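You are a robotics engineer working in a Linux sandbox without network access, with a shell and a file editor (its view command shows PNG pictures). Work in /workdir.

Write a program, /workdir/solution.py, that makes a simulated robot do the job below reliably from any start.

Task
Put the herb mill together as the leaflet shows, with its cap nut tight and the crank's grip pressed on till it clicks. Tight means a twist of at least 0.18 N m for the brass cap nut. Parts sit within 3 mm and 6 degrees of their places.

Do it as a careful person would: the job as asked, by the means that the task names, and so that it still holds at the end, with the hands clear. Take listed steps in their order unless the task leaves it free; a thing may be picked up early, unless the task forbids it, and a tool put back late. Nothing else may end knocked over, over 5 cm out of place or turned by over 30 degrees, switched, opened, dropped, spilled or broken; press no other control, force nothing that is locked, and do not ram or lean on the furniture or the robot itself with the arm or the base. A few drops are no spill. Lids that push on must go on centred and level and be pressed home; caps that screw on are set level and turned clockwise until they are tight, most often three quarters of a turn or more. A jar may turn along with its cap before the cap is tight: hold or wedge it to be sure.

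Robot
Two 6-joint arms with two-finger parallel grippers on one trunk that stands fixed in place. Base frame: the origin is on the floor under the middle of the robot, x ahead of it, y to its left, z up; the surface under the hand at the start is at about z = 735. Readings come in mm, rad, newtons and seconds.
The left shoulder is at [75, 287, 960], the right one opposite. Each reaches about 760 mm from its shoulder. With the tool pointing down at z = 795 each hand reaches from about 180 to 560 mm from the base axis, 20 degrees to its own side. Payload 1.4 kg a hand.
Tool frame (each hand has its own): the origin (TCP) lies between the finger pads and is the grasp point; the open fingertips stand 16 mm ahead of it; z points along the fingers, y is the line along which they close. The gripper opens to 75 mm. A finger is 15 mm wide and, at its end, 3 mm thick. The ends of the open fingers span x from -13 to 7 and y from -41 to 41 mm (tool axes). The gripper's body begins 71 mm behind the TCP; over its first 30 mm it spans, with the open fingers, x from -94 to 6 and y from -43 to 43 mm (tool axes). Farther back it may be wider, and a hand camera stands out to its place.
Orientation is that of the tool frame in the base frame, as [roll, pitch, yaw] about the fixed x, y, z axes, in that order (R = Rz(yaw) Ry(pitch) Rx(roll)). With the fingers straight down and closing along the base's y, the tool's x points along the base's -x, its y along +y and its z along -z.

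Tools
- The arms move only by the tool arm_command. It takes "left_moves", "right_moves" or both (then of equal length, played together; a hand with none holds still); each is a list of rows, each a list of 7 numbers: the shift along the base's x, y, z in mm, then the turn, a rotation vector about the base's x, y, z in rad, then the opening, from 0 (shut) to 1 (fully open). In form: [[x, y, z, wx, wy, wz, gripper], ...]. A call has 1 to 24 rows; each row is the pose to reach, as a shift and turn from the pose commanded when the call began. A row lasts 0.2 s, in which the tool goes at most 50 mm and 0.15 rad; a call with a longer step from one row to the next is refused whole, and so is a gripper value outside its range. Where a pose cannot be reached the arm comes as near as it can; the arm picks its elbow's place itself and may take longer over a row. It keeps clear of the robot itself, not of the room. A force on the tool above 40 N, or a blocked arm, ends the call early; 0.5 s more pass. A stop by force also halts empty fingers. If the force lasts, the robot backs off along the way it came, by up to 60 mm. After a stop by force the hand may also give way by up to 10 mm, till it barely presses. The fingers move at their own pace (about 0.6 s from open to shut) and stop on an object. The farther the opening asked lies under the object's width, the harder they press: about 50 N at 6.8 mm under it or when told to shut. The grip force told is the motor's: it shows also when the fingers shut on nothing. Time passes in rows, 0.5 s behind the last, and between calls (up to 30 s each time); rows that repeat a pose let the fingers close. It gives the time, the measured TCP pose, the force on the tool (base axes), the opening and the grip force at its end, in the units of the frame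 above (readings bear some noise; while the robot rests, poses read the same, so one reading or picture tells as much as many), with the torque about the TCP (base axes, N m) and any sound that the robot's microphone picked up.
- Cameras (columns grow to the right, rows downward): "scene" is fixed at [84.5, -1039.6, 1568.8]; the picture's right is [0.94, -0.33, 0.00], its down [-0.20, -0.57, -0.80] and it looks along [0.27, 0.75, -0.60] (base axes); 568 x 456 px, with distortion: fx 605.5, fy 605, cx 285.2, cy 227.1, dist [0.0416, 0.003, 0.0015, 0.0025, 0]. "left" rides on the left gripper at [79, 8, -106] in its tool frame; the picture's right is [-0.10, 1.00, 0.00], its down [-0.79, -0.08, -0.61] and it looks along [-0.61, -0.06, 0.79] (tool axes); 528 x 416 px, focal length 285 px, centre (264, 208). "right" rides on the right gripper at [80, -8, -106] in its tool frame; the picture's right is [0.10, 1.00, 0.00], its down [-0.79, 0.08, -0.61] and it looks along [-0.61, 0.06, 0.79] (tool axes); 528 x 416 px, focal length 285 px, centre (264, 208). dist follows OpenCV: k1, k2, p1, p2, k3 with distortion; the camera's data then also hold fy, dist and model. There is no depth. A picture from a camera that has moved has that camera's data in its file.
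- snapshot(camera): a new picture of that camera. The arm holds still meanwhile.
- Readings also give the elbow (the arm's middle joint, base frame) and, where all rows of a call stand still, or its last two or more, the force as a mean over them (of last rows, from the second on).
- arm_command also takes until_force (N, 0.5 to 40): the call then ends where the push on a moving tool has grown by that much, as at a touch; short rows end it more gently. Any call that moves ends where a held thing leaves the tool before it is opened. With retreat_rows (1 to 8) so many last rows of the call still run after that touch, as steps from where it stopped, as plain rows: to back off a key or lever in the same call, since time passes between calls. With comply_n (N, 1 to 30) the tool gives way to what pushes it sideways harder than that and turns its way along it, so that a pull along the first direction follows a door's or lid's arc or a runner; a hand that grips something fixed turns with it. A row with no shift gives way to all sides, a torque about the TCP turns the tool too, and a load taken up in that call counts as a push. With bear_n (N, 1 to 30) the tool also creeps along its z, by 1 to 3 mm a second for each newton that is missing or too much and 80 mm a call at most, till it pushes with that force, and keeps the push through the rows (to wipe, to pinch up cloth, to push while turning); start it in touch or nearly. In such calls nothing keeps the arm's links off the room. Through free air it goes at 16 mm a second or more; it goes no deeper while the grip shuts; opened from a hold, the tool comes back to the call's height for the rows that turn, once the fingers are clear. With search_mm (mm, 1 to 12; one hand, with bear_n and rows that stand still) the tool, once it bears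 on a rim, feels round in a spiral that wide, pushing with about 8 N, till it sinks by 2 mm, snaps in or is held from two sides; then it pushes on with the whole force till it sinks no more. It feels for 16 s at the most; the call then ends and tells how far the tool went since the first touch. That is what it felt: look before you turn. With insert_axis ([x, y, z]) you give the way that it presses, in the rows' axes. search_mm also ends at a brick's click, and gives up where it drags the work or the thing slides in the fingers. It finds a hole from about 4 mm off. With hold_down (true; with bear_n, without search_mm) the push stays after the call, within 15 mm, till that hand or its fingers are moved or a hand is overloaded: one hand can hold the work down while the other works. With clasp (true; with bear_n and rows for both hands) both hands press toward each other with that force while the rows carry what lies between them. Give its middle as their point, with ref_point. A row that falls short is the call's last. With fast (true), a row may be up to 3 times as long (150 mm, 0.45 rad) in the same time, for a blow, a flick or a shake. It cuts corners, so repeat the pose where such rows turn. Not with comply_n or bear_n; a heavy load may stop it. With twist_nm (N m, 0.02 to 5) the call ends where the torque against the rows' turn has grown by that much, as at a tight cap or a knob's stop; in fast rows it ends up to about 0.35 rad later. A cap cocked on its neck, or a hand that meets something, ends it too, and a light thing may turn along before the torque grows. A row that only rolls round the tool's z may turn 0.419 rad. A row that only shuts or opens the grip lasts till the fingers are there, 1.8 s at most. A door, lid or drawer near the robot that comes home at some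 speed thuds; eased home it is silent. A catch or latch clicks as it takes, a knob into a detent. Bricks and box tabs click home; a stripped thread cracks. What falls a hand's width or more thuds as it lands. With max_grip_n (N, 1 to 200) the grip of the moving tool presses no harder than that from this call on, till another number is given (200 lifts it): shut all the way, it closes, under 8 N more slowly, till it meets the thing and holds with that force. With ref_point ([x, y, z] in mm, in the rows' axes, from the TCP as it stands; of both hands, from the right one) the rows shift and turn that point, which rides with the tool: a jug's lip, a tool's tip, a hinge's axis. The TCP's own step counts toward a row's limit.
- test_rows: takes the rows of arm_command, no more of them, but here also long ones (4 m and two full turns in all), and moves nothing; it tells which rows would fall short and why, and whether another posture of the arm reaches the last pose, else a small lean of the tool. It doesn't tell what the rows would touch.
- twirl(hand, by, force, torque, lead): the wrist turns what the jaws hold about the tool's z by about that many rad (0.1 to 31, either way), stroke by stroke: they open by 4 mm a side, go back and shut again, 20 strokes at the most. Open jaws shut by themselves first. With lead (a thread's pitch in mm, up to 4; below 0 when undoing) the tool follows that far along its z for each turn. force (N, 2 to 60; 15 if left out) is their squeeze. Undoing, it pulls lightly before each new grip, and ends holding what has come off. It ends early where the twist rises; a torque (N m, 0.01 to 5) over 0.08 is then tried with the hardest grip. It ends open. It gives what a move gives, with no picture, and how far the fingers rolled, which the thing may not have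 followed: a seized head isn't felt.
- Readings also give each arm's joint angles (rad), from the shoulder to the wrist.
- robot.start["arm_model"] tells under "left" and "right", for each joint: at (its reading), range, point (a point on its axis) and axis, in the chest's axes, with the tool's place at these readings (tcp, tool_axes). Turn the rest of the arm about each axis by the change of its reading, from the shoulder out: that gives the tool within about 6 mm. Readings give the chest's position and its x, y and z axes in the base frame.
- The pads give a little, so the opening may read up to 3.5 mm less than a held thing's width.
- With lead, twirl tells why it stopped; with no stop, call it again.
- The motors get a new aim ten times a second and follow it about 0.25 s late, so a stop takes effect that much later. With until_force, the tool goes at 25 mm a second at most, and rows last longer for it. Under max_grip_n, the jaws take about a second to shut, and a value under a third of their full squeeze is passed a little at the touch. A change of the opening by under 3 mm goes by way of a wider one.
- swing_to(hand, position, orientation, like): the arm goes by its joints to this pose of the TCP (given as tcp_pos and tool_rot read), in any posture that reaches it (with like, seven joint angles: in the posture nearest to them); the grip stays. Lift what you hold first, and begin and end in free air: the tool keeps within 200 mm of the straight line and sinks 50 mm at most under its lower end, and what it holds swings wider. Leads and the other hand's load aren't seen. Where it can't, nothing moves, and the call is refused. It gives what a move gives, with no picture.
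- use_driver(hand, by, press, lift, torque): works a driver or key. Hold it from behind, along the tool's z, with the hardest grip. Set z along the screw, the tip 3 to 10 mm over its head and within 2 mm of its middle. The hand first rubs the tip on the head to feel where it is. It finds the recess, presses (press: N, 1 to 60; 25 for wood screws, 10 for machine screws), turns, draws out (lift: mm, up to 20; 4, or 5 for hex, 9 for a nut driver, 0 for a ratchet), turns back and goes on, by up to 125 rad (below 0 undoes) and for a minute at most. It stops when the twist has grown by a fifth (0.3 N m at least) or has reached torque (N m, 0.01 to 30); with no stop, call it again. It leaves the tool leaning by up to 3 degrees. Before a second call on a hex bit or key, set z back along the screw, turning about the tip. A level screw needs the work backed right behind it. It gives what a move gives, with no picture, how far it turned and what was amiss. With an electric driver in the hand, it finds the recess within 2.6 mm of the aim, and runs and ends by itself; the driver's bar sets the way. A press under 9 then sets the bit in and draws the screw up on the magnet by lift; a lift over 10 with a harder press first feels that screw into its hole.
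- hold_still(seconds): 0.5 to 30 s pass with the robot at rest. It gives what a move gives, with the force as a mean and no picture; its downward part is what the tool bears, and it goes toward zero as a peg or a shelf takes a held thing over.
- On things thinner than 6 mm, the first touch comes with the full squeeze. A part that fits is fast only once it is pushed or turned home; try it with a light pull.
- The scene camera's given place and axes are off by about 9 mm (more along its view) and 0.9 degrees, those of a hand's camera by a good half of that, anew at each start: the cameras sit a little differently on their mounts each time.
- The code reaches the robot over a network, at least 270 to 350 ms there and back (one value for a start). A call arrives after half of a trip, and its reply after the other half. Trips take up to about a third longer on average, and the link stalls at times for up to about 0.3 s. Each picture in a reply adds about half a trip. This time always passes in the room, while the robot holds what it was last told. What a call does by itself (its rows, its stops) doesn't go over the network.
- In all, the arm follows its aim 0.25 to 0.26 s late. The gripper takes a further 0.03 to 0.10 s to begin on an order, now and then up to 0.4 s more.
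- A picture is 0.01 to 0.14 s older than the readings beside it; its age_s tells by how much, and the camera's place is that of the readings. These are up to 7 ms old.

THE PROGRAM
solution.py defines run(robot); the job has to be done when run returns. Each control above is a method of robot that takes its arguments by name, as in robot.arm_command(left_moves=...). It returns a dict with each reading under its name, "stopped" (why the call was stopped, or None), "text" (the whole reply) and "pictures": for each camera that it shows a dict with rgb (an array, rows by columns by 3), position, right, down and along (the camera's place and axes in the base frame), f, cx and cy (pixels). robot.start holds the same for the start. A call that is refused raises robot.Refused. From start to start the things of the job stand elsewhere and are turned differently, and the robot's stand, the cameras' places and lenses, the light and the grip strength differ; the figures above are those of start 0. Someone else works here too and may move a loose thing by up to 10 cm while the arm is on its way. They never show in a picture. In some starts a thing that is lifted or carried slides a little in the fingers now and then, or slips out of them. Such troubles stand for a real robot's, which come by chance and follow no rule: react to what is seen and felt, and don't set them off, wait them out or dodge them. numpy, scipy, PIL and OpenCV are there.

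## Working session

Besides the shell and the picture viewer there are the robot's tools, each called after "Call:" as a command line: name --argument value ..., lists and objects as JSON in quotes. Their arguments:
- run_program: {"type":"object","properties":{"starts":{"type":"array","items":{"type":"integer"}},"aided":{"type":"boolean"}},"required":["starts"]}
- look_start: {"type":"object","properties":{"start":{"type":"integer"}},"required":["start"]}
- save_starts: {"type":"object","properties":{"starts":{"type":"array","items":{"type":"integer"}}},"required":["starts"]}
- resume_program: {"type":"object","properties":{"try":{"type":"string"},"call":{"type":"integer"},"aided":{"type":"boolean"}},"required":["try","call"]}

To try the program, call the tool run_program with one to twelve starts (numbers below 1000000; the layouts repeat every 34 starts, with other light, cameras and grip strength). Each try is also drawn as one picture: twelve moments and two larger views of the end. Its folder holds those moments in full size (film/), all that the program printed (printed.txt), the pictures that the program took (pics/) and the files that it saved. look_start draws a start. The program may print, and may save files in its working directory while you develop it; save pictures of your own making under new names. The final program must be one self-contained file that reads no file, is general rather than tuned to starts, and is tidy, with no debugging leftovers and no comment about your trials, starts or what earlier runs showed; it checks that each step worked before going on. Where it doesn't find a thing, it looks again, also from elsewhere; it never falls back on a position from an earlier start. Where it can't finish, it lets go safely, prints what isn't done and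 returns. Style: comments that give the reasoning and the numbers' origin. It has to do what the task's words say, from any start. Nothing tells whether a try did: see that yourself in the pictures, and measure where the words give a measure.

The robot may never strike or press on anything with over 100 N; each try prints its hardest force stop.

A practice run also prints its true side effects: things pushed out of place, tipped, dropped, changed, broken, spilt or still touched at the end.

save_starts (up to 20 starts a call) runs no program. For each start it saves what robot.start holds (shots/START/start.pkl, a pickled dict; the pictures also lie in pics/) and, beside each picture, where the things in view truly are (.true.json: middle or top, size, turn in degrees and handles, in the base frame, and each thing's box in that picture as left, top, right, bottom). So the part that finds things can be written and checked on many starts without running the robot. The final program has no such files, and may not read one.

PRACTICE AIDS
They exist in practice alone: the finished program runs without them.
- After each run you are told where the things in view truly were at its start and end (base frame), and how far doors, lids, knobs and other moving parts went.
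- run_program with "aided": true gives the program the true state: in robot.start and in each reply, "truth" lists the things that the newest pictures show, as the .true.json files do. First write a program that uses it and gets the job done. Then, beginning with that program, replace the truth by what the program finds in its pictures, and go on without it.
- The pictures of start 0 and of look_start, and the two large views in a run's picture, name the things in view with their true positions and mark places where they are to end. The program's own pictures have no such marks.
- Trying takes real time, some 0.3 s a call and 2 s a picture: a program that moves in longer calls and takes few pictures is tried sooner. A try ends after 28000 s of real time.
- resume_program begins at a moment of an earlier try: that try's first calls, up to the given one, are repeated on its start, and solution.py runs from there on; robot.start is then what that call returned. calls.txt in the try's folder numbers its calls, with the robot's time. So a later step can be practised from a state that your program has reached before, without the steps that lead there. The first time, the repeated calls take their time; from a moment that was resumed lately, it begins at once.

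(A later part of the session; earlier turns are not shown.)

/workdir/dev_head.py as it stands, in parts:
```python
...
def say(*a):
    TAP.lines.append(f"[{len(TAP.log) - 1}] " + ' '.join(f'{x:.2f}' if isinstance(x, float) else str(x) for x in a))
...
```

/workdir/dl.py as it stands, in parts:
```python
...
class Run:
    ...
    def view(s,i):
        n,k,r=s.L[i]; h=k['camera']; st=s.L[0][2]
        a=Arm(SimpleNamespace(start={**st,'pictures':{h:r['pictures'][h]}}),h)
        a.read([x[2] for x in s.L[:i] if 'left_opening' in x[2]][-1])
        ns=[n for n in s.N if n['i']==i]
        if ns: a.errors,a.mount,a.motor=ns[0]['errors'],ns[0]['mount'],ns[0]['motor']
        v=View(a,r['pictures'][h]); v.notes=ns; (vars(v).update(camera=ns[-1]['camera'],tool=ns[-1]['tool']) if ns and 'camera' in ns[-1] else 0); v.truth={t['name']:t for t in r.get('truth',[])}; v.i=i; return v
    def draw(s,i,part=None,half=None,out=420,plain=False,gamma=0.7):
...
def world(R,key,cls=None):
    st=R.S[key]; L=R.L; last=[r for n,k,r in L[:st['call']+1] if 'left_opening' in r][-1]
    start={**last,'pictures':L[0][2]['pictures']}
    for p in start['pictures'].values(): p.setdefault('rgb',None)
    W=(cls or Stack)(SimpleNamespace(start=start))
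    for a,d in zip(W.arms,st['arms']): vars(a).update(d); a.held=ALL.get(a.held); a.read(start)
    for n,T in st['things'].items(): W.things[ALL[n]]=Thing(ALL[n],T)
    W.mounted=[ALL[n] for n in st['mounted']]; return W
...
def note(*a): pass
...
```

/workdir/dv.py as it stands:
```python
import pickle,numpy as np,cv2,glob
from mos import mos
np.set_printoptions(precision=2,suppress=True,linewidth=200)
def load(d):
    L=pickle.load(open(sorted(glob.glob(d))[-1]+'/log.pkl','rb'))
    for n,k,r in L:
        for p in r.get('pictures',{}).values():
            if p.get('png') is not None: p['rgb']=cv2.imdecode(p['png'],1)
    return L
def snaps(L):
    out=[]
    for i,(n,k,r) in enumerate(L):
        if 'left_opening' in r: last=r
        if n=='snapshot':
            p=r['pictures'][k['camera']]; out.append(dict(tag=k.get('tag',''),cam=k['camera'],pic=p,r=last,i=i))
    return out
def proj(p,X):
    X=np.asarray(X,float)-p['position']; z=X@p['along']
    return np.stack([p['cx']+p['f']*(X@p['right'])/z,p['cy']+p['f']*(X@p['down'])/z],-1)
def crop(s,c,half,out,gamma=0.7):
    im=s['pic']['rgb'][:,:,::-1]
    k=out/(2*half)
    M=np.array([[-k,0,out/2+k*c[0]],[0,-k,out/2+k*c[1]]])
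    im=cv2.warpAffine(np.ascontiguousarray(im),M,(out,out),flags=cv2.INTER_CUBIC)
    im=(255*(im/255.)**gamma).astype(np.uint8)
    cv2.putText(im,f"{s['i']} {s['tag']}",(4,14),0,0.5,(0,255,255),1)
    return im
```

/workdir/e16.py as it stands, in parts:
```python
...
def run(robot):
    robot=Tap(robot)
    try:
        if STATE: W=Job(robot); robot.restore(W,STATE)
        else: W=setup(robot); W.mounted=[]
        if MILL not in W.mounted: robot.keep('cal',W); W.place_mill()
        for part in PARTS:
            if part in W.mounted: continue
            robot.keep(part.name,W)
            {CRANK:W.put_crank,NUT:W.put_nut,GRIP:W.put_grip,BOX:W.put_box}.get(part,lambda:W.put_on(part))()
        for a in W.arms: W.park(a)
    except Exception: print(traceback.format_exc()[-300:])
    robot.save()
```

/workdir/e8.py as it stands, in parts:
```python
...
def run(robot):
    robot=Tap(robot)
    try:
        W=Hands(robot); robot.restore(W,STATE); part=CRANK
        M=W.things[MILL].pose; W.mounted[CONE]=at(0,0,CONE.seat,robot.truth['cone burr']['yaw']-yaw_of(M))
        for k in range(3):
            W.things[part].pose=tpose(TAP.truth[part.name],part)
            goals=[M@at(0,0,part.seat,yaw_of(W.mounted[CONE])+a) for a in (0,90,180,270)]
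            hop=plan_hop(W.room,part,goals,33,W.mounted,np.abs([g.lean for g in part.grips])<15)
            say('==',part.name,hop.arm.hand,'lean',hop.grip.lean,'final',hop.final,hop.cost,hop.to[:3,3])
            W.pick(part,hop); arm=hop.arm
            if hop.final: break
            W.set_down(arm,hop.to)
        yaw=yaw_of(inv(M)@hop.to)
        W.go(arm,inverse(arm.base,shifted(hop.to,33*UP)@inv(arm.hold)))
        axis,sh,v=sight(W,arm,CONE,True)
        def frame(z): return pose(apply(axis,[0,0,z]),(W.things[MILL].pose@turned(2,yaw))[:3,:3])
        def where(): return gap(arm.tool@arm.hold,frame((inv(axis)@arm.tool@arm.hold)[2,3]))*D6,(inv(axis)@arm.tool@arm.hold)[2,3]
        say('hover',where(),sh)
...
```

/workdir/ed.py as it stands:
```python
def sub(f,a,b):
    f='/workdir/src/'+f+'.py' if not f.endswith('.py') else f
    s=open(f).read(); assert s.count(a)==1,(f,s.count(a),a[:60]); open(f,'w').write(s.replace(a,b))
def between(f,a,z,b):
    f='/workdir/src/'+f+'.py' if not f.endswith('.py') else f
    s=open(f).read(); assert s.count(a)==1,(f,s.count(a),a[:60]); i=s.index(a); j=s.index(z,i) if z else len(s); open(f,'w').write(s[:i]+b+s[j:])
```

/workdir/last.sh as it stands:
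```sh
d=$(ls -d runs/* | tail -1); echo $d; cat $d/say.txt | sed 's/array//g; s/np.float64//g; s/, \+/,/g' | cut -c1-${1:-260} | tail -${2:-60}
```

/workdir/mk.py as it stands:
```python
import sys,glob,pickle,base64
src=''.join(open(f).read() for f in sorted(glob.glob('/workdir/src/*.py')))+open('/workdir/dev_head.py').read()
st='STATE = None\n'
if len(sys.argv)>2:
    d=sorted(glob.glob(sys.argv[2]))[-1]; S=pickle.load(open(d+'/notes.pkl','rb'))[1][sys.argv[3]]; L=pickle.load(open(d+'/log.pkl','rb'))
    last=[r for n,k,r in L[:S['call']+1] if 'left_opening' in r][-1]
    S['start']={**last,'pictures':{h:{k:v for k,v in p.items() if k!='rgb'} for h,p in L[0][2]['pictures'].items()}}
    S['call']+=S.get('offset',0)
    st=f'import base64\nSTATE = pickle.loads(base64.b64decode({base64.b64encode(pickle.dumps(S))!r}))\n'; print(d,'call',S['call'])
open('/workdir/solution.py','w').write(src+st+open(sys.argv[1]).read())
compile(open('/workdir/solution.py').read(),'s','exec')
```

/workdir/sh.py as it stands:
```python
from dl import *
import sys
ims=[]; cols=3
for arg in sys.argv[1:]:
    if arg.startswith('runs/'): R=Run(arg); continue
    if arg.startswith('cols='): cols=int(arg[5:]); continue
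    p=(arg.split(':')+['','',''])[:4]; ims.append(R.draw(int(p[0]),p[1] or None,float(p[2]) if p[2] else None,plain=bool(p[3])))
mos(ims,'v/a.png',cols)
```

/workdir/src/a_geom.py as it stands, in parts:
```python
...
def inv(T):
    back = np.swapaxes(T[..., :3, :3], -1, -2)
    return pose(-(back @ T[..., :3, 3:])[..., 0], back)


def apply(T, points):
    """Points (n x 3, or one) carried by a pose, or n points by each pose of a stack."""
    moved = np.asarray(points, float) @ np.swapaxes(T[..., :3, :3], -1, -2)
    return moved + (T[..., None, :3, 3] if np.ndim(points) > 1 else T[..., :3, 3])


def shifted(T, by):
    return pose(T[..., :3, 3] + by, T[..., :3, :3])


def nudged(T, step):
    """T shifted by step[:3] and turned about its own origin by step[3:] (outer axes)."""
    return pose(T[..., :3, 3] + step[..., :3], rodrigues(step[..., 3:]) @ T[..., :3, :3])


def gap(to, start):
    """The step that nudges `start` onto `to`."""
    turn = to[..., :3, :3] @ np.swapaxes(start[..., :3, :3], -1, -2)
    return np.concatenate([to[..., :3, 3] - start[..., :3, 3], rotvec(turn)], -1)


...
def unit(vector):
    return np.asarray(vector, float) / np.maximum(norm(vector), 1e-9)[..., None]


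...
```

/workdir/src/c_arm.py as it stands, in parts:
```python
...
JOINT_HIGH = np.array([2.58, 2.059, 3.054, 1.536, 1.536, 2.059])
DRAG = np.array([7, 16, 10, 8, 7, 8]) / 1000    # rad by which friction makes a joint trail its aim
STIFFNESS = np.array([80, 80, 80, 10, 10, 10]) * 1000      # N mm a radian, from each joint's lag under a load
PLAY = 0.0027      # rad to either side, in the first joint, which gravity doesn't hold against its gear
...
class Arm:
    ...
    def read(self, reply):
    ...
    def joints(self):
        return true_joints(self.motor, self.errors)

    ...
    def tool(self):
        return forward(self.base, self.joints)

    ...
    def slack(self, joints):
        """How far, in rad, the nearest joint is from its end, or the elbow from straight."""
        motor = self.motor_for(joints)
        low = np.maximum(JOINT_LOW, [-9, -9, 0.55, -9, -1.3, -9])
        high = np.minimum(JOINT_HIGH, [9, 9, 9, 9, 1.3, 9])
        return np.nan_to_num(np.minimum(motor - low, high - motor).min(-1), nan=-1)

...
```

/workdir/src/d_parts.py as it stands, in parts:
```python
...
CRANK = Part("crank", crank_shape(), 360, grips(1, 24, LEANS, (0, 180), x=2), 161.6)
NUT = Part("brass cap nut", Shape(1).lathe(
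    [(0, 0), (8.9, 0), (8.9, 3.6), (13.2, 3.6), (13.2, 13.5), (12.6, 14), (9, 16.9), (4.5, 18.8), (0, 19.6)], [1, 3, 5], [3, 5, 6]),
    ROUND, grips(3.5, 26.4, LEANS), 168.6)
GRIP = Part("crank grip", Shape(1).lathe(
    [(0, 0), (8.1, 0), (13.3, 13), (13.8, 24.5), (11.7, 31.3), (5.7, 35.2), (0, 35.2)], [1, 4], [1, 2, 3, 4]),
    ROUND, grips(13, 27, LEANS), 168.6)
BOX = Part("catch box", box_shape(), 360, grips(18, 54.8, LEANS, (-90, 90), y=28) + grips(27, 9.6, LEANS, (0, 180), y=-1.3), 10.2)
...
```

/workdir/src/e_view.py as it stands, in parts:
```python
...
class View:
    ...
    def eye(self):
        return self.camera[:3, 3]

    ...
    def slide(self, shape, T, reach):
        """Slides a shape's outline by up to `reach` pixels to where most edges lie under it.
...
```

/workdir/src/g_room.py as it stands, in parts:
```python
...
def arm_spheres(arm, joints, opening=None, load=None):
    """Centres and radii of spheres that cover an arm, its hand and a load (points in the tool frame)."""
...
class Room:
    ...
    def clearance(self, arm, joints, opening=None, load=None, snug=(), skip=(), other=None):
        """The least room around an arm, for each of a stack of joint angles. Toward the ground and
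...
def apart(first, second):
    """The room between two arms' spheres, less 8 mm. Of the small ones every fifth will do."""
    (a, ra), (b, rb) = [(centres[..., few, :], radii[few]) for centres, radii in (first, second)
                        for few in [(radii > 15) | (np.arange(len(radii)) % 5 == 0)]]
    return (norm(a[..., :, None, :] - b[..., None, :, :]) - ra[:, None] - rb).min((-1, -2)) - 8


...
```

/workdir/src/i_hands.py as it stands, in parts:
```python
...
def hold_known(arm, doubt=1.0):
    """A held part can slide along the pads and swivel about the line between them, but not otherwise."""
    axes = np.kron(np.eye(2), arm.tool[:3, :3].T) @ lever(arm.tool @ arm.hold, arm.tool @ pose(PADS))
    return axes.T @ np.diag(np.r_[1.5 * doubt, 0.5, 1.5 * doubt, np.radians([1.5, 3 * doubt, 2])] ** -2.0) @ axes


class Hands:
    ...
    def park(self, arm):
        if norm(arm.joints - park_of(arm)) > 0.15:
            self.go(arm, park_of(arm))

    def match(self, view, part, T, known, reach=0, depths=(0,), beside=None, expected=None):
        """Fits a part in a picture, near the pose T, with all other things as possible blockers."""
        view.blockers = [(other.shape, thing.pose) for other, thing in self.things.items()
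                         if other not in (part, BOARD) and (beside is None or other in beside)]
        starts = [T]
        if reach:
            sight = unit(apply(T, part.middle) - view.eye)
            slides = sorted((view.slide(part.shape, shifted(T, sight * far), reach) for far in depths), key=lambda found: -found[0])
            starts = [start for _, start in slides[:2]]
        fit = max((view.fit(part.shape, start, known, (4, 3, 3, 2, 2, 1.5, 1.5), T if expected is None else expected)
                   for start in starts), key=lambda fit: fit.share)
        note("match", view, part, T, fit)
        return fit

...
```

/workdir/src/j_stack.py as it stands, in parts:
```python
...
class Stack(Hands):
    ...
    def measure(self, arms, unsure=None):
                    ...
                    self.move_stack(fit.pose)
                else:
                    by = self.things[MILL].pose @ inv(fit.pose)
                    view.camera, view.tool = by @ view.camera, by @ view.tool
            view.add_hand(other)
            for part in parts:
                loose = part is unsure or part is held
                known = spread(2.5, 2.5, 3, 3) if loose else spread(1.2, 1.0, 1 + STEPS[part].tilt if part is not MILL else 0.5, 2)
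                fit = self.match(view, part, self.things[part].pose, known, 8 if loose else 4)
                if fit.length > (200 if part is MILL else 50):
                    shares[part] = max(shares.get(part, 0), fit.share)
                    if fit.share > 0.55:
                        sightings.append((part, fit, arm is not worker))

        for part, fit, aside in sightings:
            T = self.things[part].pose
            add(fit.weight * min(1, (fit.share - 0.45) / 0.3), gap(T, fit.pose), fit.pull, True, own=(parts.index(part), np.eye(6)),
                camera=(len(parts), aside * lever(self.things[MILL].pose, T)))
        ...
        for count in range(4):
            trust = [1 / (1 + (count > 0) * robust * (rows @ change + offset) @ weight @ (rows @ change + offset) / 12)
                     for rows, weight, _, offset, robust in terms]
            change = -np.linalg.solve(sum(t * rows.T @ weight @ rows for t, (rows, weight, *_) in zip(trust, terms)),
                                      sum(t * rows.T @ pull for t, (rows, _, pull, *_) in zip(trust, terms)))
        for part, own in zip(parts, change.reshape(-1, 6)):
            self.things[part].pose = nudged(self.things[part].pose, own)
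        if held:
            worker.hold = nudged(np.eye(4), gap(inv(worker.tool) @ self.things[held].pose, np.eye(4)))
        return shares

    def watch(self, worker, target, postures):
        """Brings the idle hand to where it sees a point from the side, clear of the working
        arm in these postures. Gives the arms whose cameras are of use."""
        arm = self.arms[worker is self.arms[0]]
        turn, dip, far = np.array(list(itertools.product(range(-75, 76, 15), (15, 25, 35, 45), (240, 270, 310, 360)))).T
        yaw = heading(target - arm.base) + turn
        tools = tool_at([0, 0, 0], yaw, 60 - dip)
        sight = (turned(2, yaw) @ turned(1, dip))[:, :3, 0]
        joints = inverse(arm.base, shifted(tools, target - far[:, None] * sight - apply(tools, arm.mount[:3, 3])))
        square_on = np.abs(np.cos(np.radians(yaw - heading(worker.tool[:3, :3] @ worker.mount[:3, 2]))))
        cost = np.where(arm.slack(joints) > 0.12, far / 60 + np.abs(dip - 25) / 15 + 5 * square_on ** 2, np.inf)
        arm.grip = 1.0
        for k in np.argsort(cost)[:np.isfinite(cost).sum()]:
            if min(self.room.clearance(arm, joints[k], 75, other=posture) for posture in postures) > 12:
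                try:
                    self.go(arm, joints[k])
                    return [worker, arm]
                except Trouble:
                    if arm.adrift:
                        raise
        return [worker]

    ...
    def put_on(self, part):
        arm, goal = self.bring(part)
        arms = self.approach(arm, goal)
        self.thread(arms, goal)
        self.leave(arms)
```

```bash
cd /workdir && export OPENBLAS_NUM_THREADS=1 && cat > z1.py <<'E'
from dl import *
R=Run('runs/034_start21'); L=R.L
W=world(R,'cone burr',Job); a=W.arms[0]
for i in range(213,246):
    n,k,r=L[i]
    if n=='snapshot':
        t={x['name']:x for x in r.get('truth',[])}.get('cone burr',{})
        print(i,k['camera'],t.get('centre'),[(x['part'][:4],round(float(x['share']),2),int(x['length'])) for x in R.N if x['i']==i],[x['pose'][:3,3] for x in R.N if x['i']==i and x['part'] in('cone burr','mill body')][1:])
    else:
        a.read(r); print(i,n,a.tool[:3,3],np.round(a.motor*1000))
E
python3 z1.py; python3 sh.py runs/034_start21 216:cone:110 217:cone:60 226:cone:60 225:cone:110 230:cone:110 231:cone:60
```

```text
213 left [408.0, 158.0, 898.0] [('mill', 0.75, 2213), ('mill', 0.74, 2216), ('bras', 0.64, 157), ('ring', 0.85, 547), ('cone', 0.74, 435)] [array([412.1, 153.5, 744.4]), array([410.6, 152.1, 844.1])]
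214 right [408.0, 158.0, 898.0] [('mill', 0.84, 1492), ('mill', 0.83, 1541), ('bras', 0.0, 0), ('ring', 0.71, 324), ('cone', 0.7, 155)] [array([412.1, 153.7, 744.2]), array([413.1, 151.8, 843.9])]
215 arm_command [416.5 151.1 880.1] [-485.  514. 1583. 1099.   18. 1631.]
216 left [412.0, 156.0, 887.0] [('mill', 0.81, 2299), ('mill', 0.84, 2277), ('bras', 0.84, 75), ('ring', 0.88, 587), ('cone', 0.53, 452)] [array([413.5, 154.4, 744.2]), array([416.7, 149.2, 835.8])]
217 right [412.0, 156.0, 887.0] [('mill', 0.85, 1462), ('mill', 0.83, 1539), ('bras', 0.0, 0), ('ring', 0.7, 291), ('cone', 0.73, 106)] [array([411.5, 154.1, 744.4]), array([416.6, 150.8, 832.7])]
218 arm_command [415.1 151.5 880.1] [-486.  514. 1584. 1105.   18. 1633.]
219 arm_command [414.5 151.7 880.5] [-488.  514. 1583. 1108.   15. 1631.]
220 arm_command [413.3 152.  880.3] [-488.  515. 1582. 1115.   17. 1633.]
221 arm_command [415.6 151.2 880.7] [-488.  513. 1583. 1104.   14. 1633.]
222 arm_command [415.7 151.1 880.7] [-488.  514. 1582. 1104.   14. 1633.]
223 arm_command [414.5 151.7 880.7] [-488.  513. 1583. 1109.   15. 1632.]
224 arm_command [414.9 151.4 880.8] [-488.  514. 1582. 1108.   15. 1632.]
225 left [411.0, 157.0, 887.0] [('mill', 0.84, 2275), ('mill', 0.85, 2276), ('bras', 0.87, 58), ('ring', 0.89, 585), ('cone', 0.58, 534)] [array([413.3, 154.3, 744.5]), array([415.6, 154.9, 829.4])]
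226 right [411.0, 157.0, 887.0] [('mill', 0.84, 1473), ('mill', 0.82, 1545), ('bras', 0.0, 0), ('ring', 0.71, 292), ('cone', 0.76, 153)] [array([413.2, 154.5, 744.4]), array([414.8, 151.3, 833.2])]
227 arm_command [413.8 149.4 880.2] [-488.  514. 1581. 1109.   29. 1632.]
228 arm_command [412.8 149.5 880.1] [-488.  514. 1581. 1113.   31. 1634.]
229 arm_command [413.3 149.2 880.3] [-488.  514. 1580. 1112.   31. 1632.]
230 left [410.0, 155.0, 887.0] [('mill', 0.83, 2193), ('mill', 0.83, 2184), ('bras', 0.87, 22), ('ring', 0.86, 598), ('cone', 0.51, 422)] [array([413.3, 154. , 744.2]), array([412.8, 150.4, 836.3])]
231 right [410.0, 155.0, 887.0] [('mill', 0.86, 1479), ('mill', 0.84, 1546), ('bras', 0.0, 0), ('ring', 0.7, 303), ('cone', 0.83, 129)] [array([413.2, 154.1, 744.2]), array([410.9, 151.7, 832.6])]
232 arm_command [415.9 149.2 880.8] [-488.  512. 1583. 1099.   23. 1633.]
233 arm_command [417.  149.2 880.7] [-488.  515. 1579. 1099.   20. 1633.]
234 arm_command [415.  150.2 881. ] [-488.  513. 1581. 1106.   20. 1632.]
235 arm_command [416.7 149.4 881.2] [-488.  513. 1580. 1100.   20. 1633.]
236 arm_command [414.5 150.4 880.9] [-488.  514. 1581. 1109.   21. 1633.]
237 arm_command [415.5 150.5 881.4] [-488.  513. 1579. 1108.   17. 1634.]
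238 arm_command [416.5 149.5 881.1] [-488.  513. 1581. 1100.   20. 1633.]
239 arm_command [416.2 149.7 881.2] [-488.  513. 1580. 1102.   20. 1634.]
240 left [413.0, 155.0, 887.0] [('mill', 0.83, 2215), ('mill', 0.83, 2219), ('bras', 0.76, 57), ('ring', 0.89, 587), ('cone', 0.64, 525)] [array([413.1, 154.3, 744.4]), array([417.4, 153.1, 830.5])]
241 right [413.0, 155.0, 887.0] [('mill', 0.84, 1483), ('mill', 0.82, 1549), ('bras', 0.0, 0), ('ring', 0.7, 312), ('cone', 0.78, 154)] [array([413.1, 154.4, 744.4]), array([415.6, 151.2, 833.4])]
242 arm_command [413.4 149.6 881. ] [-489.  511. 1582. 1110.   26. 1631.]
243 arm_command [413.  148.9 880.9] [-489.  511. 1582. 1111.   31. 1633.]
244 arm_command [412.4 148.9 877. ] [-489.  526. 1577. 1115.   32. 1633.]
245 arm_command [411.4 148.3 876.9] [-498.  499. 1619. 1071.   19. 1624.]
```

View /workdir/v/a.png

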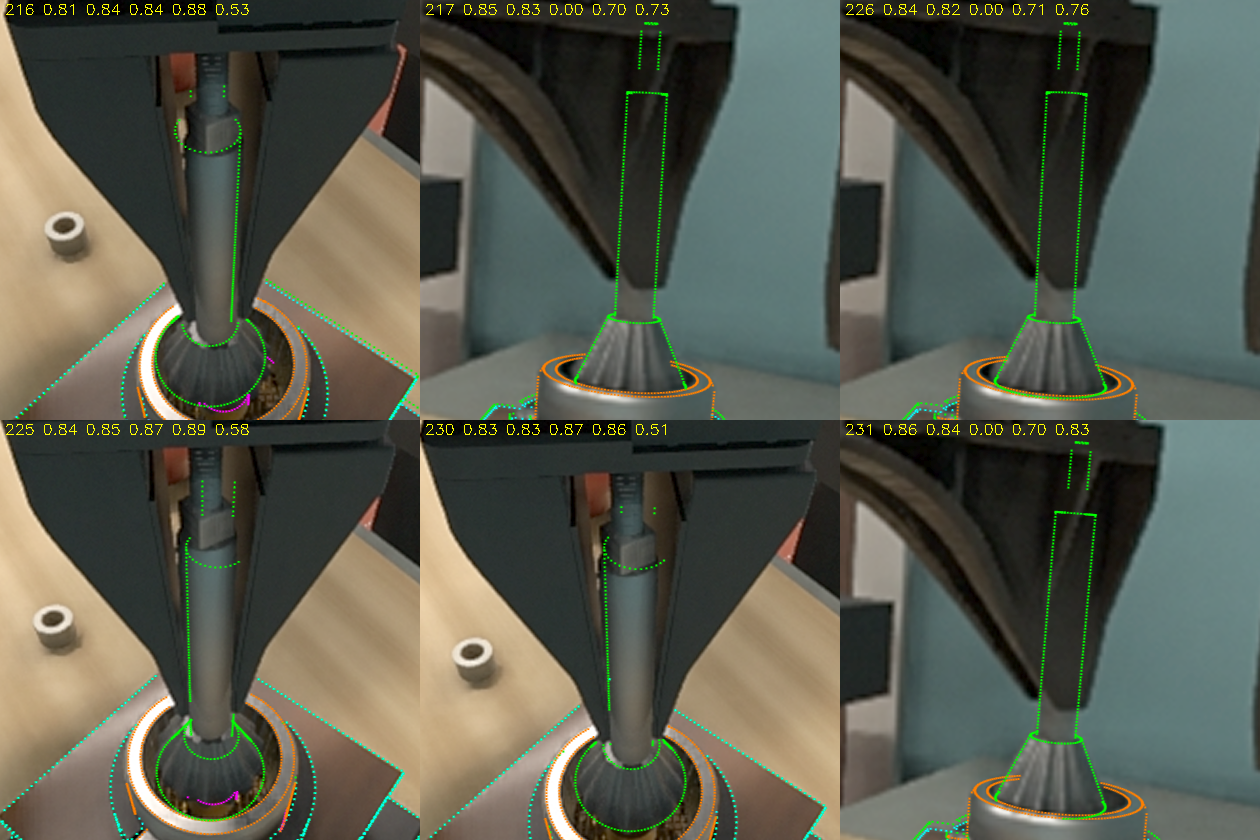

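```bash
cd /workdir && export OPENBLAS_NUM_THREADS=1 && cat > z2.py <<'E'
from ed import *
sub('c_arm','np.array([80, 80, 80, 10, 10, 10])','np.array([80, 55, 55, 10, 10, 10])')
sub('c_arm','high = np.minimum(JOINT_HIGH, [9, 9, 9, 9, 1.3, 9])','high = np.minimum(JOINT_HIGH, [9, 9, 2.75, 9, 1.3, 9])')
between('i_hands','        starts = [T]\n','        note("match"','''        starts = [T]
        if reach:
            sight = unit(apply(T, part.middle) - view.eye)
            slides = sorted((view.slide(part.shape, shifted(T, sight * far), reach) for far in depths), key=lambda found: -found[0])
            starts = [start for _, start in slides[:2]] + [T] * (reach <= 10)
        fits = [view.fit(part.shape, start, known, (4, 3, 3, 2, 2, 1.5, 1.5), T if expected is None else expected) for start in starts]
        fit = max(fits, key=lambda fit: fit.share + 0.06 * (fit is fits[-1] and reach <= 10))
''')
sub('j_stack','''                fit = self.match(view, part, self.things[part].pose, known, 8 if loose else 4)
''','''                if part is held and arm is worker:
                    known = hold_known(worker)
                fit = self.match(view, part, self.things[part].pose, known, 8 if loose else 4)
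''')
sub('j_stack','''            if min(self.room.clearance(arm, joints[k], 75, other=posture) for posture in postures) > 12:
''','''            # The robot keeps its arms up to 35 mm farther apart than the spheres do.
            if all(self.room.clearance(arm, joints[k], 75, other=posture) > 12
                   and apart(arm_spheres(arm, joints[k], 75), arm_spheres(worker, posture)) > 35 for posture in postures):
''')
sub('j_stack','''                except Trouble:
                    if arm.adrift:
                        raise
''','''                except Trouble:
                    if arm.adrift:
                        self.park(arm)
''')
sub('j_stack','''            worker.hold = nudged(np.eye(4), gap(inv(worker.tool) @ self.things[held].pose, np.eye(4)))
''','''            worker.hold = nudged(np.eye(4), gap(inv(worker.tool) @ self.things[held].pose, np.eye(4)))
''')
sub('e16.py','''            {CRANK:W.put_crank,NUT:W.put_nut,GRIP:W.put_grip,BOX:W.put_box}.get(part,lambda:W.put_on(part))()
''','''            for k in range(3):
                try: {CRANK:W.put_crank,NUT:W.put_nut,GRIP:W.put_grip,BOX:W.put_box}.get(part,lambda:W.put_on(part))(); break
                except Trouble as e:
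                    say('TROUBLE',e)
                    if k==2 or part in W.mounted or any(a.held for a in W.arms): raise
''')
E
python3 z2.py && python3 mk.py e16.py
```

```text
(no output)
```

Call:
run_program --starts '[0,21,5]' --aided true

```text
start 0: the program ran to its end; ended at 131 s after 62 calls; force stops 0; side effects: none; picture: runs/036_start0/film.png
truly, at the start (base frame, mm): mill body middle [507.0, -101.0, 785.0], turned -160.0 degrees; brass screen middle [413.0, 41.0, 751.0], turned -24.0 degrees; ring burr middle [534.0, 104.0, 756.0], turned 50.0 degrees; cone burr middle [194.0, 78.0, 790.0], turned 3.0 degrees; red hopper middle [259.0, 294.0, 769.0], turned -44.0 degrees; hopper lid middle [542.0, -257.0, 753.0], turned 173.0 degrees; white spacer middle [331.0, -44.0, 751.0], turned 172.0 degrees; crank middle [206.0, -70.0, 754.0], turned 106.0 degrees; catch box middle [418.0, -307.0, 763.0], turned 161.0 degrees; brass cap nut middle [232.0, -379.0, 754.0], turned -122.0 degrees; crank grip middle [203.0, -295.0, 753.0], turned 56.0 degrees; mill work board middle [368.0, -54.0, 745.0], turned -90.0 degrees
truly, at the end (base frame, mm): mill body middle [507.0, -101.0, 785.0], turned -160.0 degrees; brass screen middle [325.0, -147.0, 751.0], turned -163.0 degrees; ring burr middle [534.0, 104.0, 756.0], turned 50.0 degrees; cone burr middle [194.0, 78.0, 790.0], turned 3.0 degrees; red hopper middle [259.0, 294.0, 769.0], turned -44.0 degrees; hopper lid middle [542.0, -257.0, 753.0], turned 173.0 degrees; white spacer middle [331.0, -44.0, 751.0], turned 172.0 degrees; crank middle [206.0, -70.0, 754.0], turned 106.0 degrees; catch box middle [418.0, -307.0, 763.0], turned 161.0 degrees; brass cap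 nut middle [232.0, -379.0, 754.0], turned -122.0 degrees; crank grip middle [203.0, -295.0, 753.0], turned 56.0 degrees; mill work board middle [368.0, -54.0, 745.0], turned -90.0 degrees; mill leaflet middle [761.0, -32.0, 868.0], turned -85.0 degrees; door lever middle [-61.0, 622.0, 1021.0], turned to -0.0 degrees (shut 0.0, open 40.0)
truly, parts that move: door lever turns from 0 (shut) to 40 (open) degrees: -0 at the start, -0 to -0 on the way, -0 at the end
hop)
    ~~~~~~~~~^^^^^^^^^^^
  File "solution.py", line 1207, in pick
    self.relocate(arm, part, 12, 2)
    ~~~~~~~~~~~~~^^^^^^^^^^^^^^^^^^
  File "solution.py", line 1186, in relocate
    raise Trouble(f"the {part.name} is not where it was")
<run_path>.Trouble: the mill body is not where it was

start 21: the program ran to its end; ended at 1206 s after 565 calls; force stops 0; side effects: none; picture: runs/036_start21/film.png
truly, at the start (base frame, mm): mill body middle [414.0, -121.0, 786.0], turned -5.0 degrees; brass screen middle [285.0, 280.0, 751.0], turned -94.0 degrees; ring burr middle [279.0, 59.0, 759.0], turned 160.0 degrees; cone burr middle [251.0, -42.0, 799.0], turned -48.0 degrees; red hopper middle [475.0, 62.0, 769.0], turned -25.0 degrees; hopper lid middle [424.0, -266.0, 756.0], turned -90.0 degrees; white spacer middle [472.0, 202.0, 751.0], turned 47.0 degrees; crank middle [306.0, -362.0, 757.0], turned -11.0 degrees; catch box middle [248.0, -247.0, 763.0], turned -162.0 degrees; brass cap nut middle [327.0, -464.0, 754.0], turned -45.0 degrees; crank grip middle [535.0, -299.0, 753.0], turned 156.0 degrees; mill work board middle [349.0, -96.0, 745.0], turned -90.0 degrees
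truly, at the end (base frame, mm): mill body middle [401.0, 161.0, 786.0], turned -158.0 degrees; ring burr middle [401.0, 162.0, 820.0], turned 21.0 degrees; cone burr middle [401.0, 161.0, 871.0], turned -97.0 degrees; red hopper middle [400.0, 162.0, 848.0], turned -36.0 degrees; hopper lid middle [400.0, 161.0, 879.0], turned 6.0 degrees; white spacer middle [400.0, 161.0, 899.0], turned -27.0 degrees; crank middle [306.0, -362.0, 757.0], turned -11.0 degrees; catch box middle [248.0, -247.0, 763.0], turned -162.0 degrees; brass cap nut middle [327.0, -464.0, 754.0], turned -45.0 degrees; crank grip middle [535.0, -299.0, 753.0], turned 156.0 degrees; mill work board middle [349.0, -96.0, 745.0], turned -90.0 degrees
truly, parts that move: door lever turns from 0 (shut) to 40 (open) degrees: -0 at the start, -0 to -0 on the way, -0 at the end
ch
    hop = plan_hop(self.room, part, goals, rise, self.mounted, allowed)
  File "solution.py", line 1113, in plan_hop
    raise Trouble(f"no hand can take the {part.name} from where it lies to where it belongs")
<run_path>.Trouble: no hand can take the crank from where it lies to where it belongs

start 5: the program ran to its end; ended at 1318 s after 600 calls; force stops 0; side effects: none; picture: runs/036_start5/film.png
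truly, at the start (base frame, mm): mill body middle [545.0, -46.0, 785.0], turned 7.0 degrees; brass screen middle [376.0, 97.0, 751.0], turned 8.0 degrees; ring burr middle [321.0, 245.0, 759.0], turned 132.0 degrees; cone burr middle [482.0, 322.0, 799.0], turned -16.0 degrees; red hopper middle [582.0, 214.0, 766.0], turned 115.0 degrees; hopper lid middle [486.0, -204.0, 756.0], turned -90.0 degrees; white spacer middle [310.0, 33.0, 751.0], turned 113.0 degrees; crank middle [337.0, -309.0, 762.0], turned -46.0 degrees; catch box middle [281.0, -91.0, 763.0], turned -71.0 degrees; brass cap nut middle [586.0, -321.0, 745.0], turned 149.0 degrees; crank grip middle [464.0, -374.0, 762.0], turned 105.0 degrees; mill work board middle [411.0, -34.0, 745.0], turned -90.0 degrees
truly, at the end (base frame, mm): mill body middle [358.0, 90.0, 786.0], turned -156.0 degrees; ring burr middle [358.0, 90.0, 820.0], turned -157.0 degrees; cone burr middle [358.0, 90.0, 871.0], turned -6.0 degrees; red hopper middle [359.0, 90.0, 848.0], turned 12.0 degrees; hopper lid middle [358.0, 90.0, 879.0], turned 43.0 degrees; white spacer middle [358.0, 90.0, 899.0], turned 115.0 degrees; crank middle [333.0, -312.0, 762.0], turned -35.0 degrees; catch box middle [281.0, -91.0, 763.0], turned -71.0 degrees; brass cap nut middle [586.0, -321.0, 745.0], turned 149.0 degrees; crank grip middle [464.0, -374.0, 762.0], turned 105.0 degrees; mill work board middle [411.0, -34.0, 745.0], turned -90.0 degrees; mill leaflet middle [784.0, 99.0, 868.0], turned -98.0 degrees
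ch
    hop = plan_hop(self.room, part, goals, rise, self.mounted, allowed)
  File "solution.py", line 1113, in plan_hop
    raise Trouble(f"no hand can take the {part.name} from where it lies to where it belongs")
<run_path>.Trouble: no hand can take the crank from where it lies to where it belongs
```

```bash
cd /workdir && export OPENBLAS_NUM_THREADS=1 && f(){ cat runs/$1/say.txt | sed 's/array//g; s/np.float64//g; s/, \+/,/g' | cut -c1-${3:-200} | tail -$2; }; f 036_start0 6; echo; f 036_start21 200 | grep -v "aim\|before cl\|closed\|in hand"; echo;  f 036_start5 200 | grep -v "aim\|before cl\|closed\|in hand"; python3 - <<'E'
from dl import *
R=Run('runs/036_start0')
for n in R.N[-3:]: print(n['i'],n['part'],n['share'],n['length'],n['pose'][:3,3],n['T'][:3,3])
mos([R.draw(n['i'],None,None,out=500) for n in R.N[-2:]],'v/a.png',2)
E
```

```text
[47] before closing [0.3 1.4 0.4 0.  0.9 0. ]
[48] closed 16.30 17.60 49.50
[50] in hand 0.6049536 [-0.2 -0.4  0.   0.7  1.3  0.1]
[52] over [ -2.7   0.5 -24.1   0.3   0.3   0.4] [-0.1  1.  -0.3]
[55] set down [ 0.2  0.2 -0.8 -0.1  0.1 -0.1] [-0.9 -0.9  7.7]
[58] == mill body right lean 20 final True 2.00 [345.  80. 744.]

[35] cal 10 [3.  3.7 2.7 4.1 4.2 1.6 1.9 4.1 2.7 4.9]
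[35] station [415. 150. 744.] ['red hopper','white spacer']
[35] == red hopper left lean 0 final True 0.00 [ 276.8 -126.   744. ]
[48] over [  0.5  -2.2 -22.2  -0.6   0.2   0.2] [0.7 0.1 0.4]
[51] set down [-0.4 -0.1 -2.2  0.1 -0.1 -0.2] [0.2 1.2 4.2]
[54] == white spacer left lean 0 final True 0.00 [416.2  -6.  744. ]
[71] over [  0.2  -0.1 -25.5  -0.    0.2  -0.2] [1.8 0.2 0.2]
[74] set down [ 0.6  0.1  0.  -0.2 -0.2  0.2] [ 1.  -0.8  4.4]
[77] == mill body left lean -20 final True 6.68 [415. 150. 744.]
[110] lifted [ 5.5 -5.   5.  -1.5 -1.6  0. ] [ -0.4  -1.1 -17.2] [   0.  -116.   -61.5  -69.4   97.7   -0.6] [  0.  -94.3 -54.3 -47.9  94.1  -1.9]
[113] over [ -2.2   9.8 -31.7   2.4   0.8  -0.4] [ -5.5   2.1 -13.9]
[116] set down [  6.3 -10.7 -11.   -2.   -0.7  -0. ] [-1.5 -0.5 -6. ]
[121] mill [401.7 157.4 744.6] -159.07 {'name': 'mill body','centre': [400.0,161.0,786.0],'size': [140.0,140.0,84.0],'yaw': -158.0,'tilt': 0,'foot_top_z': [744.0,828.0]}
[121] == brass screen left lean 10 final True 1.79 [402.9 157.  802.4]
[154] pressed [-0.5 -0.   0.4  0.5 -1.1  0. ] [ 0.9 -0.2  6.2] ('TRUE',([-0.9,0.4,1. ]),-2.0,2)
[159] seated? brass screen [-0.5  0.3  0.5  1.2  0.1  0. ] 0.79451746 ('TRUE',([0.,0.,0.]),-3.0,0)
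[159] == ring burr left lean 0 final True 0.00 [402.8 155.6 804.9]
[192] pressed [-0.1  0.1  0.6 -0.2  0.   0. ] [ 1.3 -1.1  4.7] ('TRUE',([ 0. ,0. ,-0.2]),179.0,1)
[197] seated? ring burr [-0.2 -0.1  0.1 -0.7 -0.9  0. ] 0.9234183 ('TRUE',([ 0. ,0. ,-0.2]),179.0,0)
[197] == cone burr left lean 0 final True 0.00 [404.  157.1 815.2]
[234] pressed [-3.3  2.4 21.8  0.7  0.8 -0. ] [ 0.4 -0.9  8. ] ('TRUE',([-4.3,2.8,19.7]),-15.0,0)
[254] pressed [ 0.3  0.3  3.6 -0.1 -1.2  0. ] [ 1.9 -1.5  7.3] ('TRUE',([-0.6,1.3,0.7]),-15.0,2)
[298] pressed [-0.6 -0.1  1.7 -0.4  0.8  0. ] [-0.2 -2.7  7.1] ('TRUE',([0. ,0. ,0.7]),-14.0,1)
[303] seated? cone burr [ 0.1 -0.5  2.2 -0.4  0.3  0. ] 0.81696457 ('TRUE',([ 0.9,-0.4,-0.3]),-12.0,0)
[303] == red hopper left lean 20 final True 2.00 [404.6 158.3 822.1]
[342] pressed [-0.3 -0.4  0.4 -0.7  0.3 -0. ] [1.4 0.6 6.7] ('TRUE',([ 0.6,-1.3,1. ]),122.0,1)
[347] seated? red hopper [-0.6 -0.1  0.1 -1.  -0.2  0. ] 0.8260161 ('TRUE',([ 0.9,-0.4,-0. ]),122.0,0)
[347] == hopper lid right lean 40 final True 4.00 [402.7 154.4 866.9]
[374] pressed [ 6.4 -3.  13.5  5.3  0.3  0. ] [1.  2.5 4.3] ('TRUE',([-5.7,4.5,13.8]),164.0,5)
[392] pressed [ 0.5  0.6  0.9  0.6 -0.3 -0. ] [1.3 1.8 3.6] ('TRUE',([-3. ,-2. ,0.8]),164.0,2)
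[397] seated? hopper lid [-0.2  0.2 -0.1  0.2 -0.1 -0. ] 0.8459379 ('TRUE',([ 0.6,-1.3,-0.2]),164.0,0)
[397] == white spacer left lean 10 final True 1.00 [400.  160.6 893.5]
[440] pressed [ 0.5  0.  -0.9 -1.   1.7 -0. ] [ 2.8 -0.8  7. ] ('TRUE',([ 0.2,-2.2,1.2]),117.0,3)
[445] seated? white spacer [ 0.1  0.2 -0.6  0.3 -0.6 -0. ] 0.8544304 ('TRUE',([-0.4,-0.9,0.2]),118.0,0)
[454] probe -179.80 6.90 ('TRUE',([-0.4,-0.9,-0.3]),-13.0,0) ('TRUE',([-0.4,-0.9,-0.3]),1.0,0)
[459] probe -164.99 7.00 ('TRUE',([-0.4,-0.9,-0.3]),1.0,0) ('TRUE',([-0.4,-0.9,0.7]),16.0,1)
[464] probe -149.81 7.00 ('TRUE',([-0.4,-0.9,-0.3]),16.0,0) ('TRUE',([ 0.6,-1.3,0.7]),31.0,1)
[469] probe -134.88 7.00 ('TRUE',([-0.4,-0.9,-0.3]),31.0,0) ('TRUE',([-0.4,-0.9,0.7]),46.0,1)
[475] probe 165.01 10.00 ('TRUE',([-0.4,-0.9,-0.3]),46.0,0) ('TRUE',([-0.4,-0.9,-0.3]),48.0,0)
[480] probe 150.14 7.20 ('TRUE',([-0.4,-0.9,-0.3]),48.0,0) ('TRUE',([ 0.9,-0.4,0.7]),61.0,1)
[483] TROUBLE no hand can take the crank from where it lies to where it belongs
[493] probe -179.77 9.70 ('TRUE',([ 0. ,0. ,-0.3]),61.0,0) ('TRUE',([0. ,0. ,0.7]),61.0,0)
[498] probe -164.88 10.00 ('TRUE',([ 0. ,0. ,-0.3]),61.0,0) ('TRUE',([ 0.9,-0.4,0.7]),61.0,0)
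[503] probe -149.81 9.80 ('TRUE',([ 0. ,0. ,-0.3]),61.0,0) ('TRUE',([ 0. ,0. ,-0.3]),61.0,0)
[508] probe -134.63 6.90 ('TRUE',([ 0. ,0. ,-0.3]),61.0,0) ('TRUE',([ 0.9,-0.4,0.7]),44.0,1)
[514] probe 164.97 10.00 ('TRUE',([ 0.9,-0.4,-0.3]),44.0,0) ('TRUE',([ 0.9,-0.4,-0.3]),44.0,0)
[519] probe 149.69 7.30 ('TRUE',([ 0.9,-0.4,-0.3]),44.0,0) ('TRUE',([0. ,0. ,0.7]),61.0,0)
[522] TROUBLE no hand can take the crank from where it lies to where it belongs
[536] probe -179.89 9.60 ('TRUE',([ 0. ,0. ,-0.3]),61.0,0) ('TRUE',([ 0.9,-0.4,-0.3]),61.0,0)
[541] probe -164.75 10.10 ('TRUE',([ 0. ,0. ,-0.3]),61.0,0) ('TRUE',([0. ,0. ,0.7]),61.0,0)
[546] probe -149.68 9.70 ('TRUE',([ 0. ,0. ,-0.3]),61.0,0) ('TRUE',([0. ,0. ,0.7]),61.0,0)
[551] probe -134.78 7.40 ('TRUE',([ 0. ,0. ,-0.3]),61.0,0) ('TRUE',([-0.4,-0.9,0.7]),44.0,1)
[557] probe 164.75 9.50 ('TRUE',([-0.4,-0.9,0.7]),44.0,0) ('TRUE',([0. ,0. ,0.7]),44.0,1)
[562] probe 149.64 6.80 ('TRUE',([-0.4,-0.9,-0.3]),44.0,0) ('TRUE',([ 0.9,-0.4,0.7]),61.0,0)
[565] TROUBLE no hand can take the crank from where it lies to where it belongs

[33] cal 10 [4.4 4.6 5.6 4.4 3.8 2.3 1.9 1.7 5.  3.4]
[33] station [365.  90. 744.] ['brass screen','white spacer']
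[33] == brass screen right lean 0 final True 0.00 [ 343.9 -184.   744. ]
[55] over [  1.8   1.  -22.    0.2  -0.1   0.2] [0.3 1.6 1.5]
[58] set down [-0.2  0.1  2.1 -0.  -0.3  0.1] [-1.  -0.2  5.2]
[61] == white spacer right lean 0 final True 0.00 [403.5 -84.  744. ]
[77] over [  1.2   0.6 -24.7   0.2  -0.4  -0.2] [-4.6 -2.2  0.7]
[80] set down [ 0.1 -0.3  3.1 -0.1 -0.   0.1] [2.8 3.3 4.9]
[83] == mill body right lean 30 final False 10.00 [424.8  76.  744. ]
[107] lifted [ 4.5  3.2  6.8  0.9 -1.2 -0.1] [  2.4   1.5 -16.8] [   0.  -120.9  -77.9  -85.8    9.3    4.2] [  0.  -95.9 -60.7 -85.8  12.5   1.3]
[109] over [  6.2  -1.3 -32.5  -0.1  -1.3  -0.5] [  2.8   2.1 -14.5]
[112] set down [-0.  -1.6 -4.2 -0.2  0.1  0.1] [-0.5  0.8 -8.8]
[115] == mill body left lean 0 final True 0.00 [365.  90. 744.]
[136] lifted [ 4.9 -2.   4.8 -0.4 -1.1  0. ] [  0.4   0.2 -15.8] [  0.  -91.1 -57.4  23.3  53.7   1.2] [  0.  -72.  -41.2  17.4  56.    2. ]
[139] over [  0.6   2.1 -36.4   0.7  -0.   -0.3] [  1.1  -0.5 -12. ]
[142] set down [-0.3  2.6 -9.2  0.6 -0.2  0. ] [-0.2  0.  -2.8]
[147] mill [360.5  91.2 746.9] -157.35 {'name': 'mill body','centre': [358.0,90.0,786.0],'size': [140.0,140.0,84.0],'yaw': -156.0,'tilt': 0,'foot_top_z': [744.0,828.0]}
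[147] == brass screen right lean 10 final True 1.10 [361.5  90.  804.7]
[179] pressed [-0.7  0.2  1.9 -0.1 -0.3 -0. ] [4.  4.7 1.8] ('TRUE',([-0.9,0.4,0. ]),154.0,1)
[184] seated? brass screen [-0.   0.4  1.  -0.5  0.4 -0. ] 0.83458984 ('TRUE',([-0.9,0.4,0. ]),154.0,0)
[184] == ring burr left lean 0 final True 0.00 [360.2  90.2 807.1]
[223] pressed [-0.2 -0.2 -0.2  0.4 -0.1 -0. ] [0.9 1.  4.9] ('TRUE',([ 0. ,0. ,-0.2]),-1.0,1)
[228] seated? ring burr [-0.4 -0.1 -0.1  0.2 -0.5 -0. ] 0.8174714 ('TRUE',([-0.9,0.4,-0.2]),-1.0,0)
[228] == cone burr left lean 0 final True 0.00 [361.   87.4 819.8]
[266] pressed [ 0.2 -0.5  2.   1.1  0.1  0. ] [ 2.6 -3.4  3.1] ('TRUE',([-0.4,-0.9,0.7]),-28.0,1)
[271] seated? cone burr [-0.2 -0.1  1.5  0.3  0.   0. ] 0.92220294 ('TRUE',([-0.9,0.4,-0.3]),-28.0,0)
[271] == red hopper left lean 30 final True 3.00 [364.3  90.9 824.8]
[308] pressed [-0.2 -0.   1.3 -1.1  2.2  0. ] [ 1.9 -0.2  7.4] ('TRUE',([-0.9,0.4,1. ]),167.0,2)
[313] seated? red hopper [ 0.2  0.2  0.4 -0.2  0.7  0. ] 0.80278885 ('TRUE',([ 0.,0.,-0.]),167.0,0)
[313] == hopper lid right lean 20 final True 2.38 [361.7  86.1 868.8]
[384] pressed [ 0.2 -0.6  0.5  0.3 -1.8  0. ] [2.  2.2 4.5] ('TRUE',([-1.8,0.8,0.8]),-163.0,0)
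[389] seated? hopper lid [ 0.1 -0.5 -0.4  0.2 -0.7 -0. ] 0.9060666 ('TRUE',([-0.9,0.4,-0.2]),-163.0,0)
[389] == white spacer left lean -10 final True 1.95 [360.   89.7 895.7]
[426] pressed [ 0.8  0.8 -0.3  0.3 -1.2  0. ] [0.6 0.5 6.8] ('TRUE',([0. ,0. ,0.2]),-115.0,1)
[431] seated? white spacer [ 0.9 -0.1  0.2 -0.5 -2.  -0. ] 0.9448819 ('TRUE',([0. ,0. ,0.2]),-115.0,0)
[447] probe 89.84 7.00 ('TRUE',([-0.9,0.4,-0.3]),-29.0,0) ('TRUE',([-0.9,0.4,-0.3]),-1.0,0)
[452] probe 104.82 7.10 ('TRUE',([-0.9,0.4,-0.3]),-1.0,0) ('TRUE',([0. ,0. ,0.7]),16.0,1)
[457] probe 120.06 7.10 ('TRUE',([ 0. ,0. ,-0.3]),16.0,0) ('TRUE',([-0.4,-0.9,0.7]),31.0,1)
[462] probe 135.45 20.40 ('TRUE',([-0.9,0.4,0.7]),31.0,0) ('TRUE',([-0.9,0.4,0.7]),31.0,0)
[468] probe 74.80 10.40 ('TRUE',([-0.9,0.4,0.7]),31.0,0) ('TRUE',([0. ,0. ,0.7]),31.0,0)
[473] probe 59.85 7.10 ('TRUE',([ 0. ,0. ,-0.3]),31.0,0) ('TRUE',([-0.9,0.4,0.7]),59.0,0)
[476] == crank right lean -10 final True 5.97 [363.8  89.4 909.8]
[495] TROUBLE the fingers missed the crank
[506] probe 90.21 7.20 ('TRUE',([-0.9,0.4,-0.3]),59.0,0) ('TRUE',([-0.9,0.4,-0.3]),91.0,0)
[511] probe 104.91 7.10 ('TRUE',([ 0. ,0. ,-0.3]),91.0,0) ('TRUE',([-0.4,-0.9,0.7]),106.0,1)
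[516] probe 120.00 7.60 ('TRUE',([0. ,0. ,0.7]),106.0,0) ('TRUE',([ 0.9,-0.4,0.7]),121.0,2)
[521] probe 135.00 7.20 ('TRUE',([0. ,0. ,0.7]),121.0,1) ('TRUE',([-0.4,-0.9,0.7]),136.0,1)
[527] probe 74.97 9.70 ('TRUE',([-0.9,0.4,-0.3]),136.0,0) ('TRUE',([0. ,0. ,0.7]),136.0,0)
[532] probe 59.78 7.00 ('TRUE',([ 0. ,0. ,-0.3]),136.0,0) ('TRUE',([0. ,0. ,0.7]),149.0,0)
[535] == crank right lean -10 final True 5.95 [363.5  89.3 909.6]
[558] TROUBLE the fingers missed the crank
[571] probe 89.71 9.70 ('TRUE',([ 0. ,0. ,-0.3]),149.0,0) ('TRUE',([0. ,0. ,0.7]),149.0,0)
[576] probe 105.20 10.30 ('TRUE',([ 0. ,0. ,-0.3]),149.0,0) ('TRUE',([0. ,0. ,0.7]),150.0,0)
[581] probe 120.26 7.10 ('TRUE',([ 0. ,0. ,-0.3]),150.0,0) ('TRUE',([-1.3,-0.5,0.7]),120.0,1)
[586] probe 135.21 6.90 ('TRUE',([ 0. ,0. ,-0.3]),120.0,0) ('TRUE',([-0.9,0.4,0.7]),136.0,0)
[592] probe 74.92 9.90 ('TRUE',([-0.9,0.4,-0.3]),136.0,0) ('TRUE',([-0.9,0.4,-0.3]),136.0,0)
[597] probe 59.94 7.40 ('TRUE',([-0.9,0.4,-0.3]),136.0,0) ('TRUE',([-0.4,-0.9,0.7]),150.0,1)
[600] TROUBLE no hand can take the crank from where it lies to where it belongs
53 brass screen 0.67904806 834.7112448562643 [ 333.2 -144.7  768.7] [ 333.4 -144.5  768.1]
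60 mill body 0.56371766 2583.3027852676505 [ 508.4 -101.   742.6] [ 507. -101.  744.]
62 mill body 0.4160282 1857.9223642564534 [ 507.  -102.2  741.8] [ 508.4 -101.   742.6]
```

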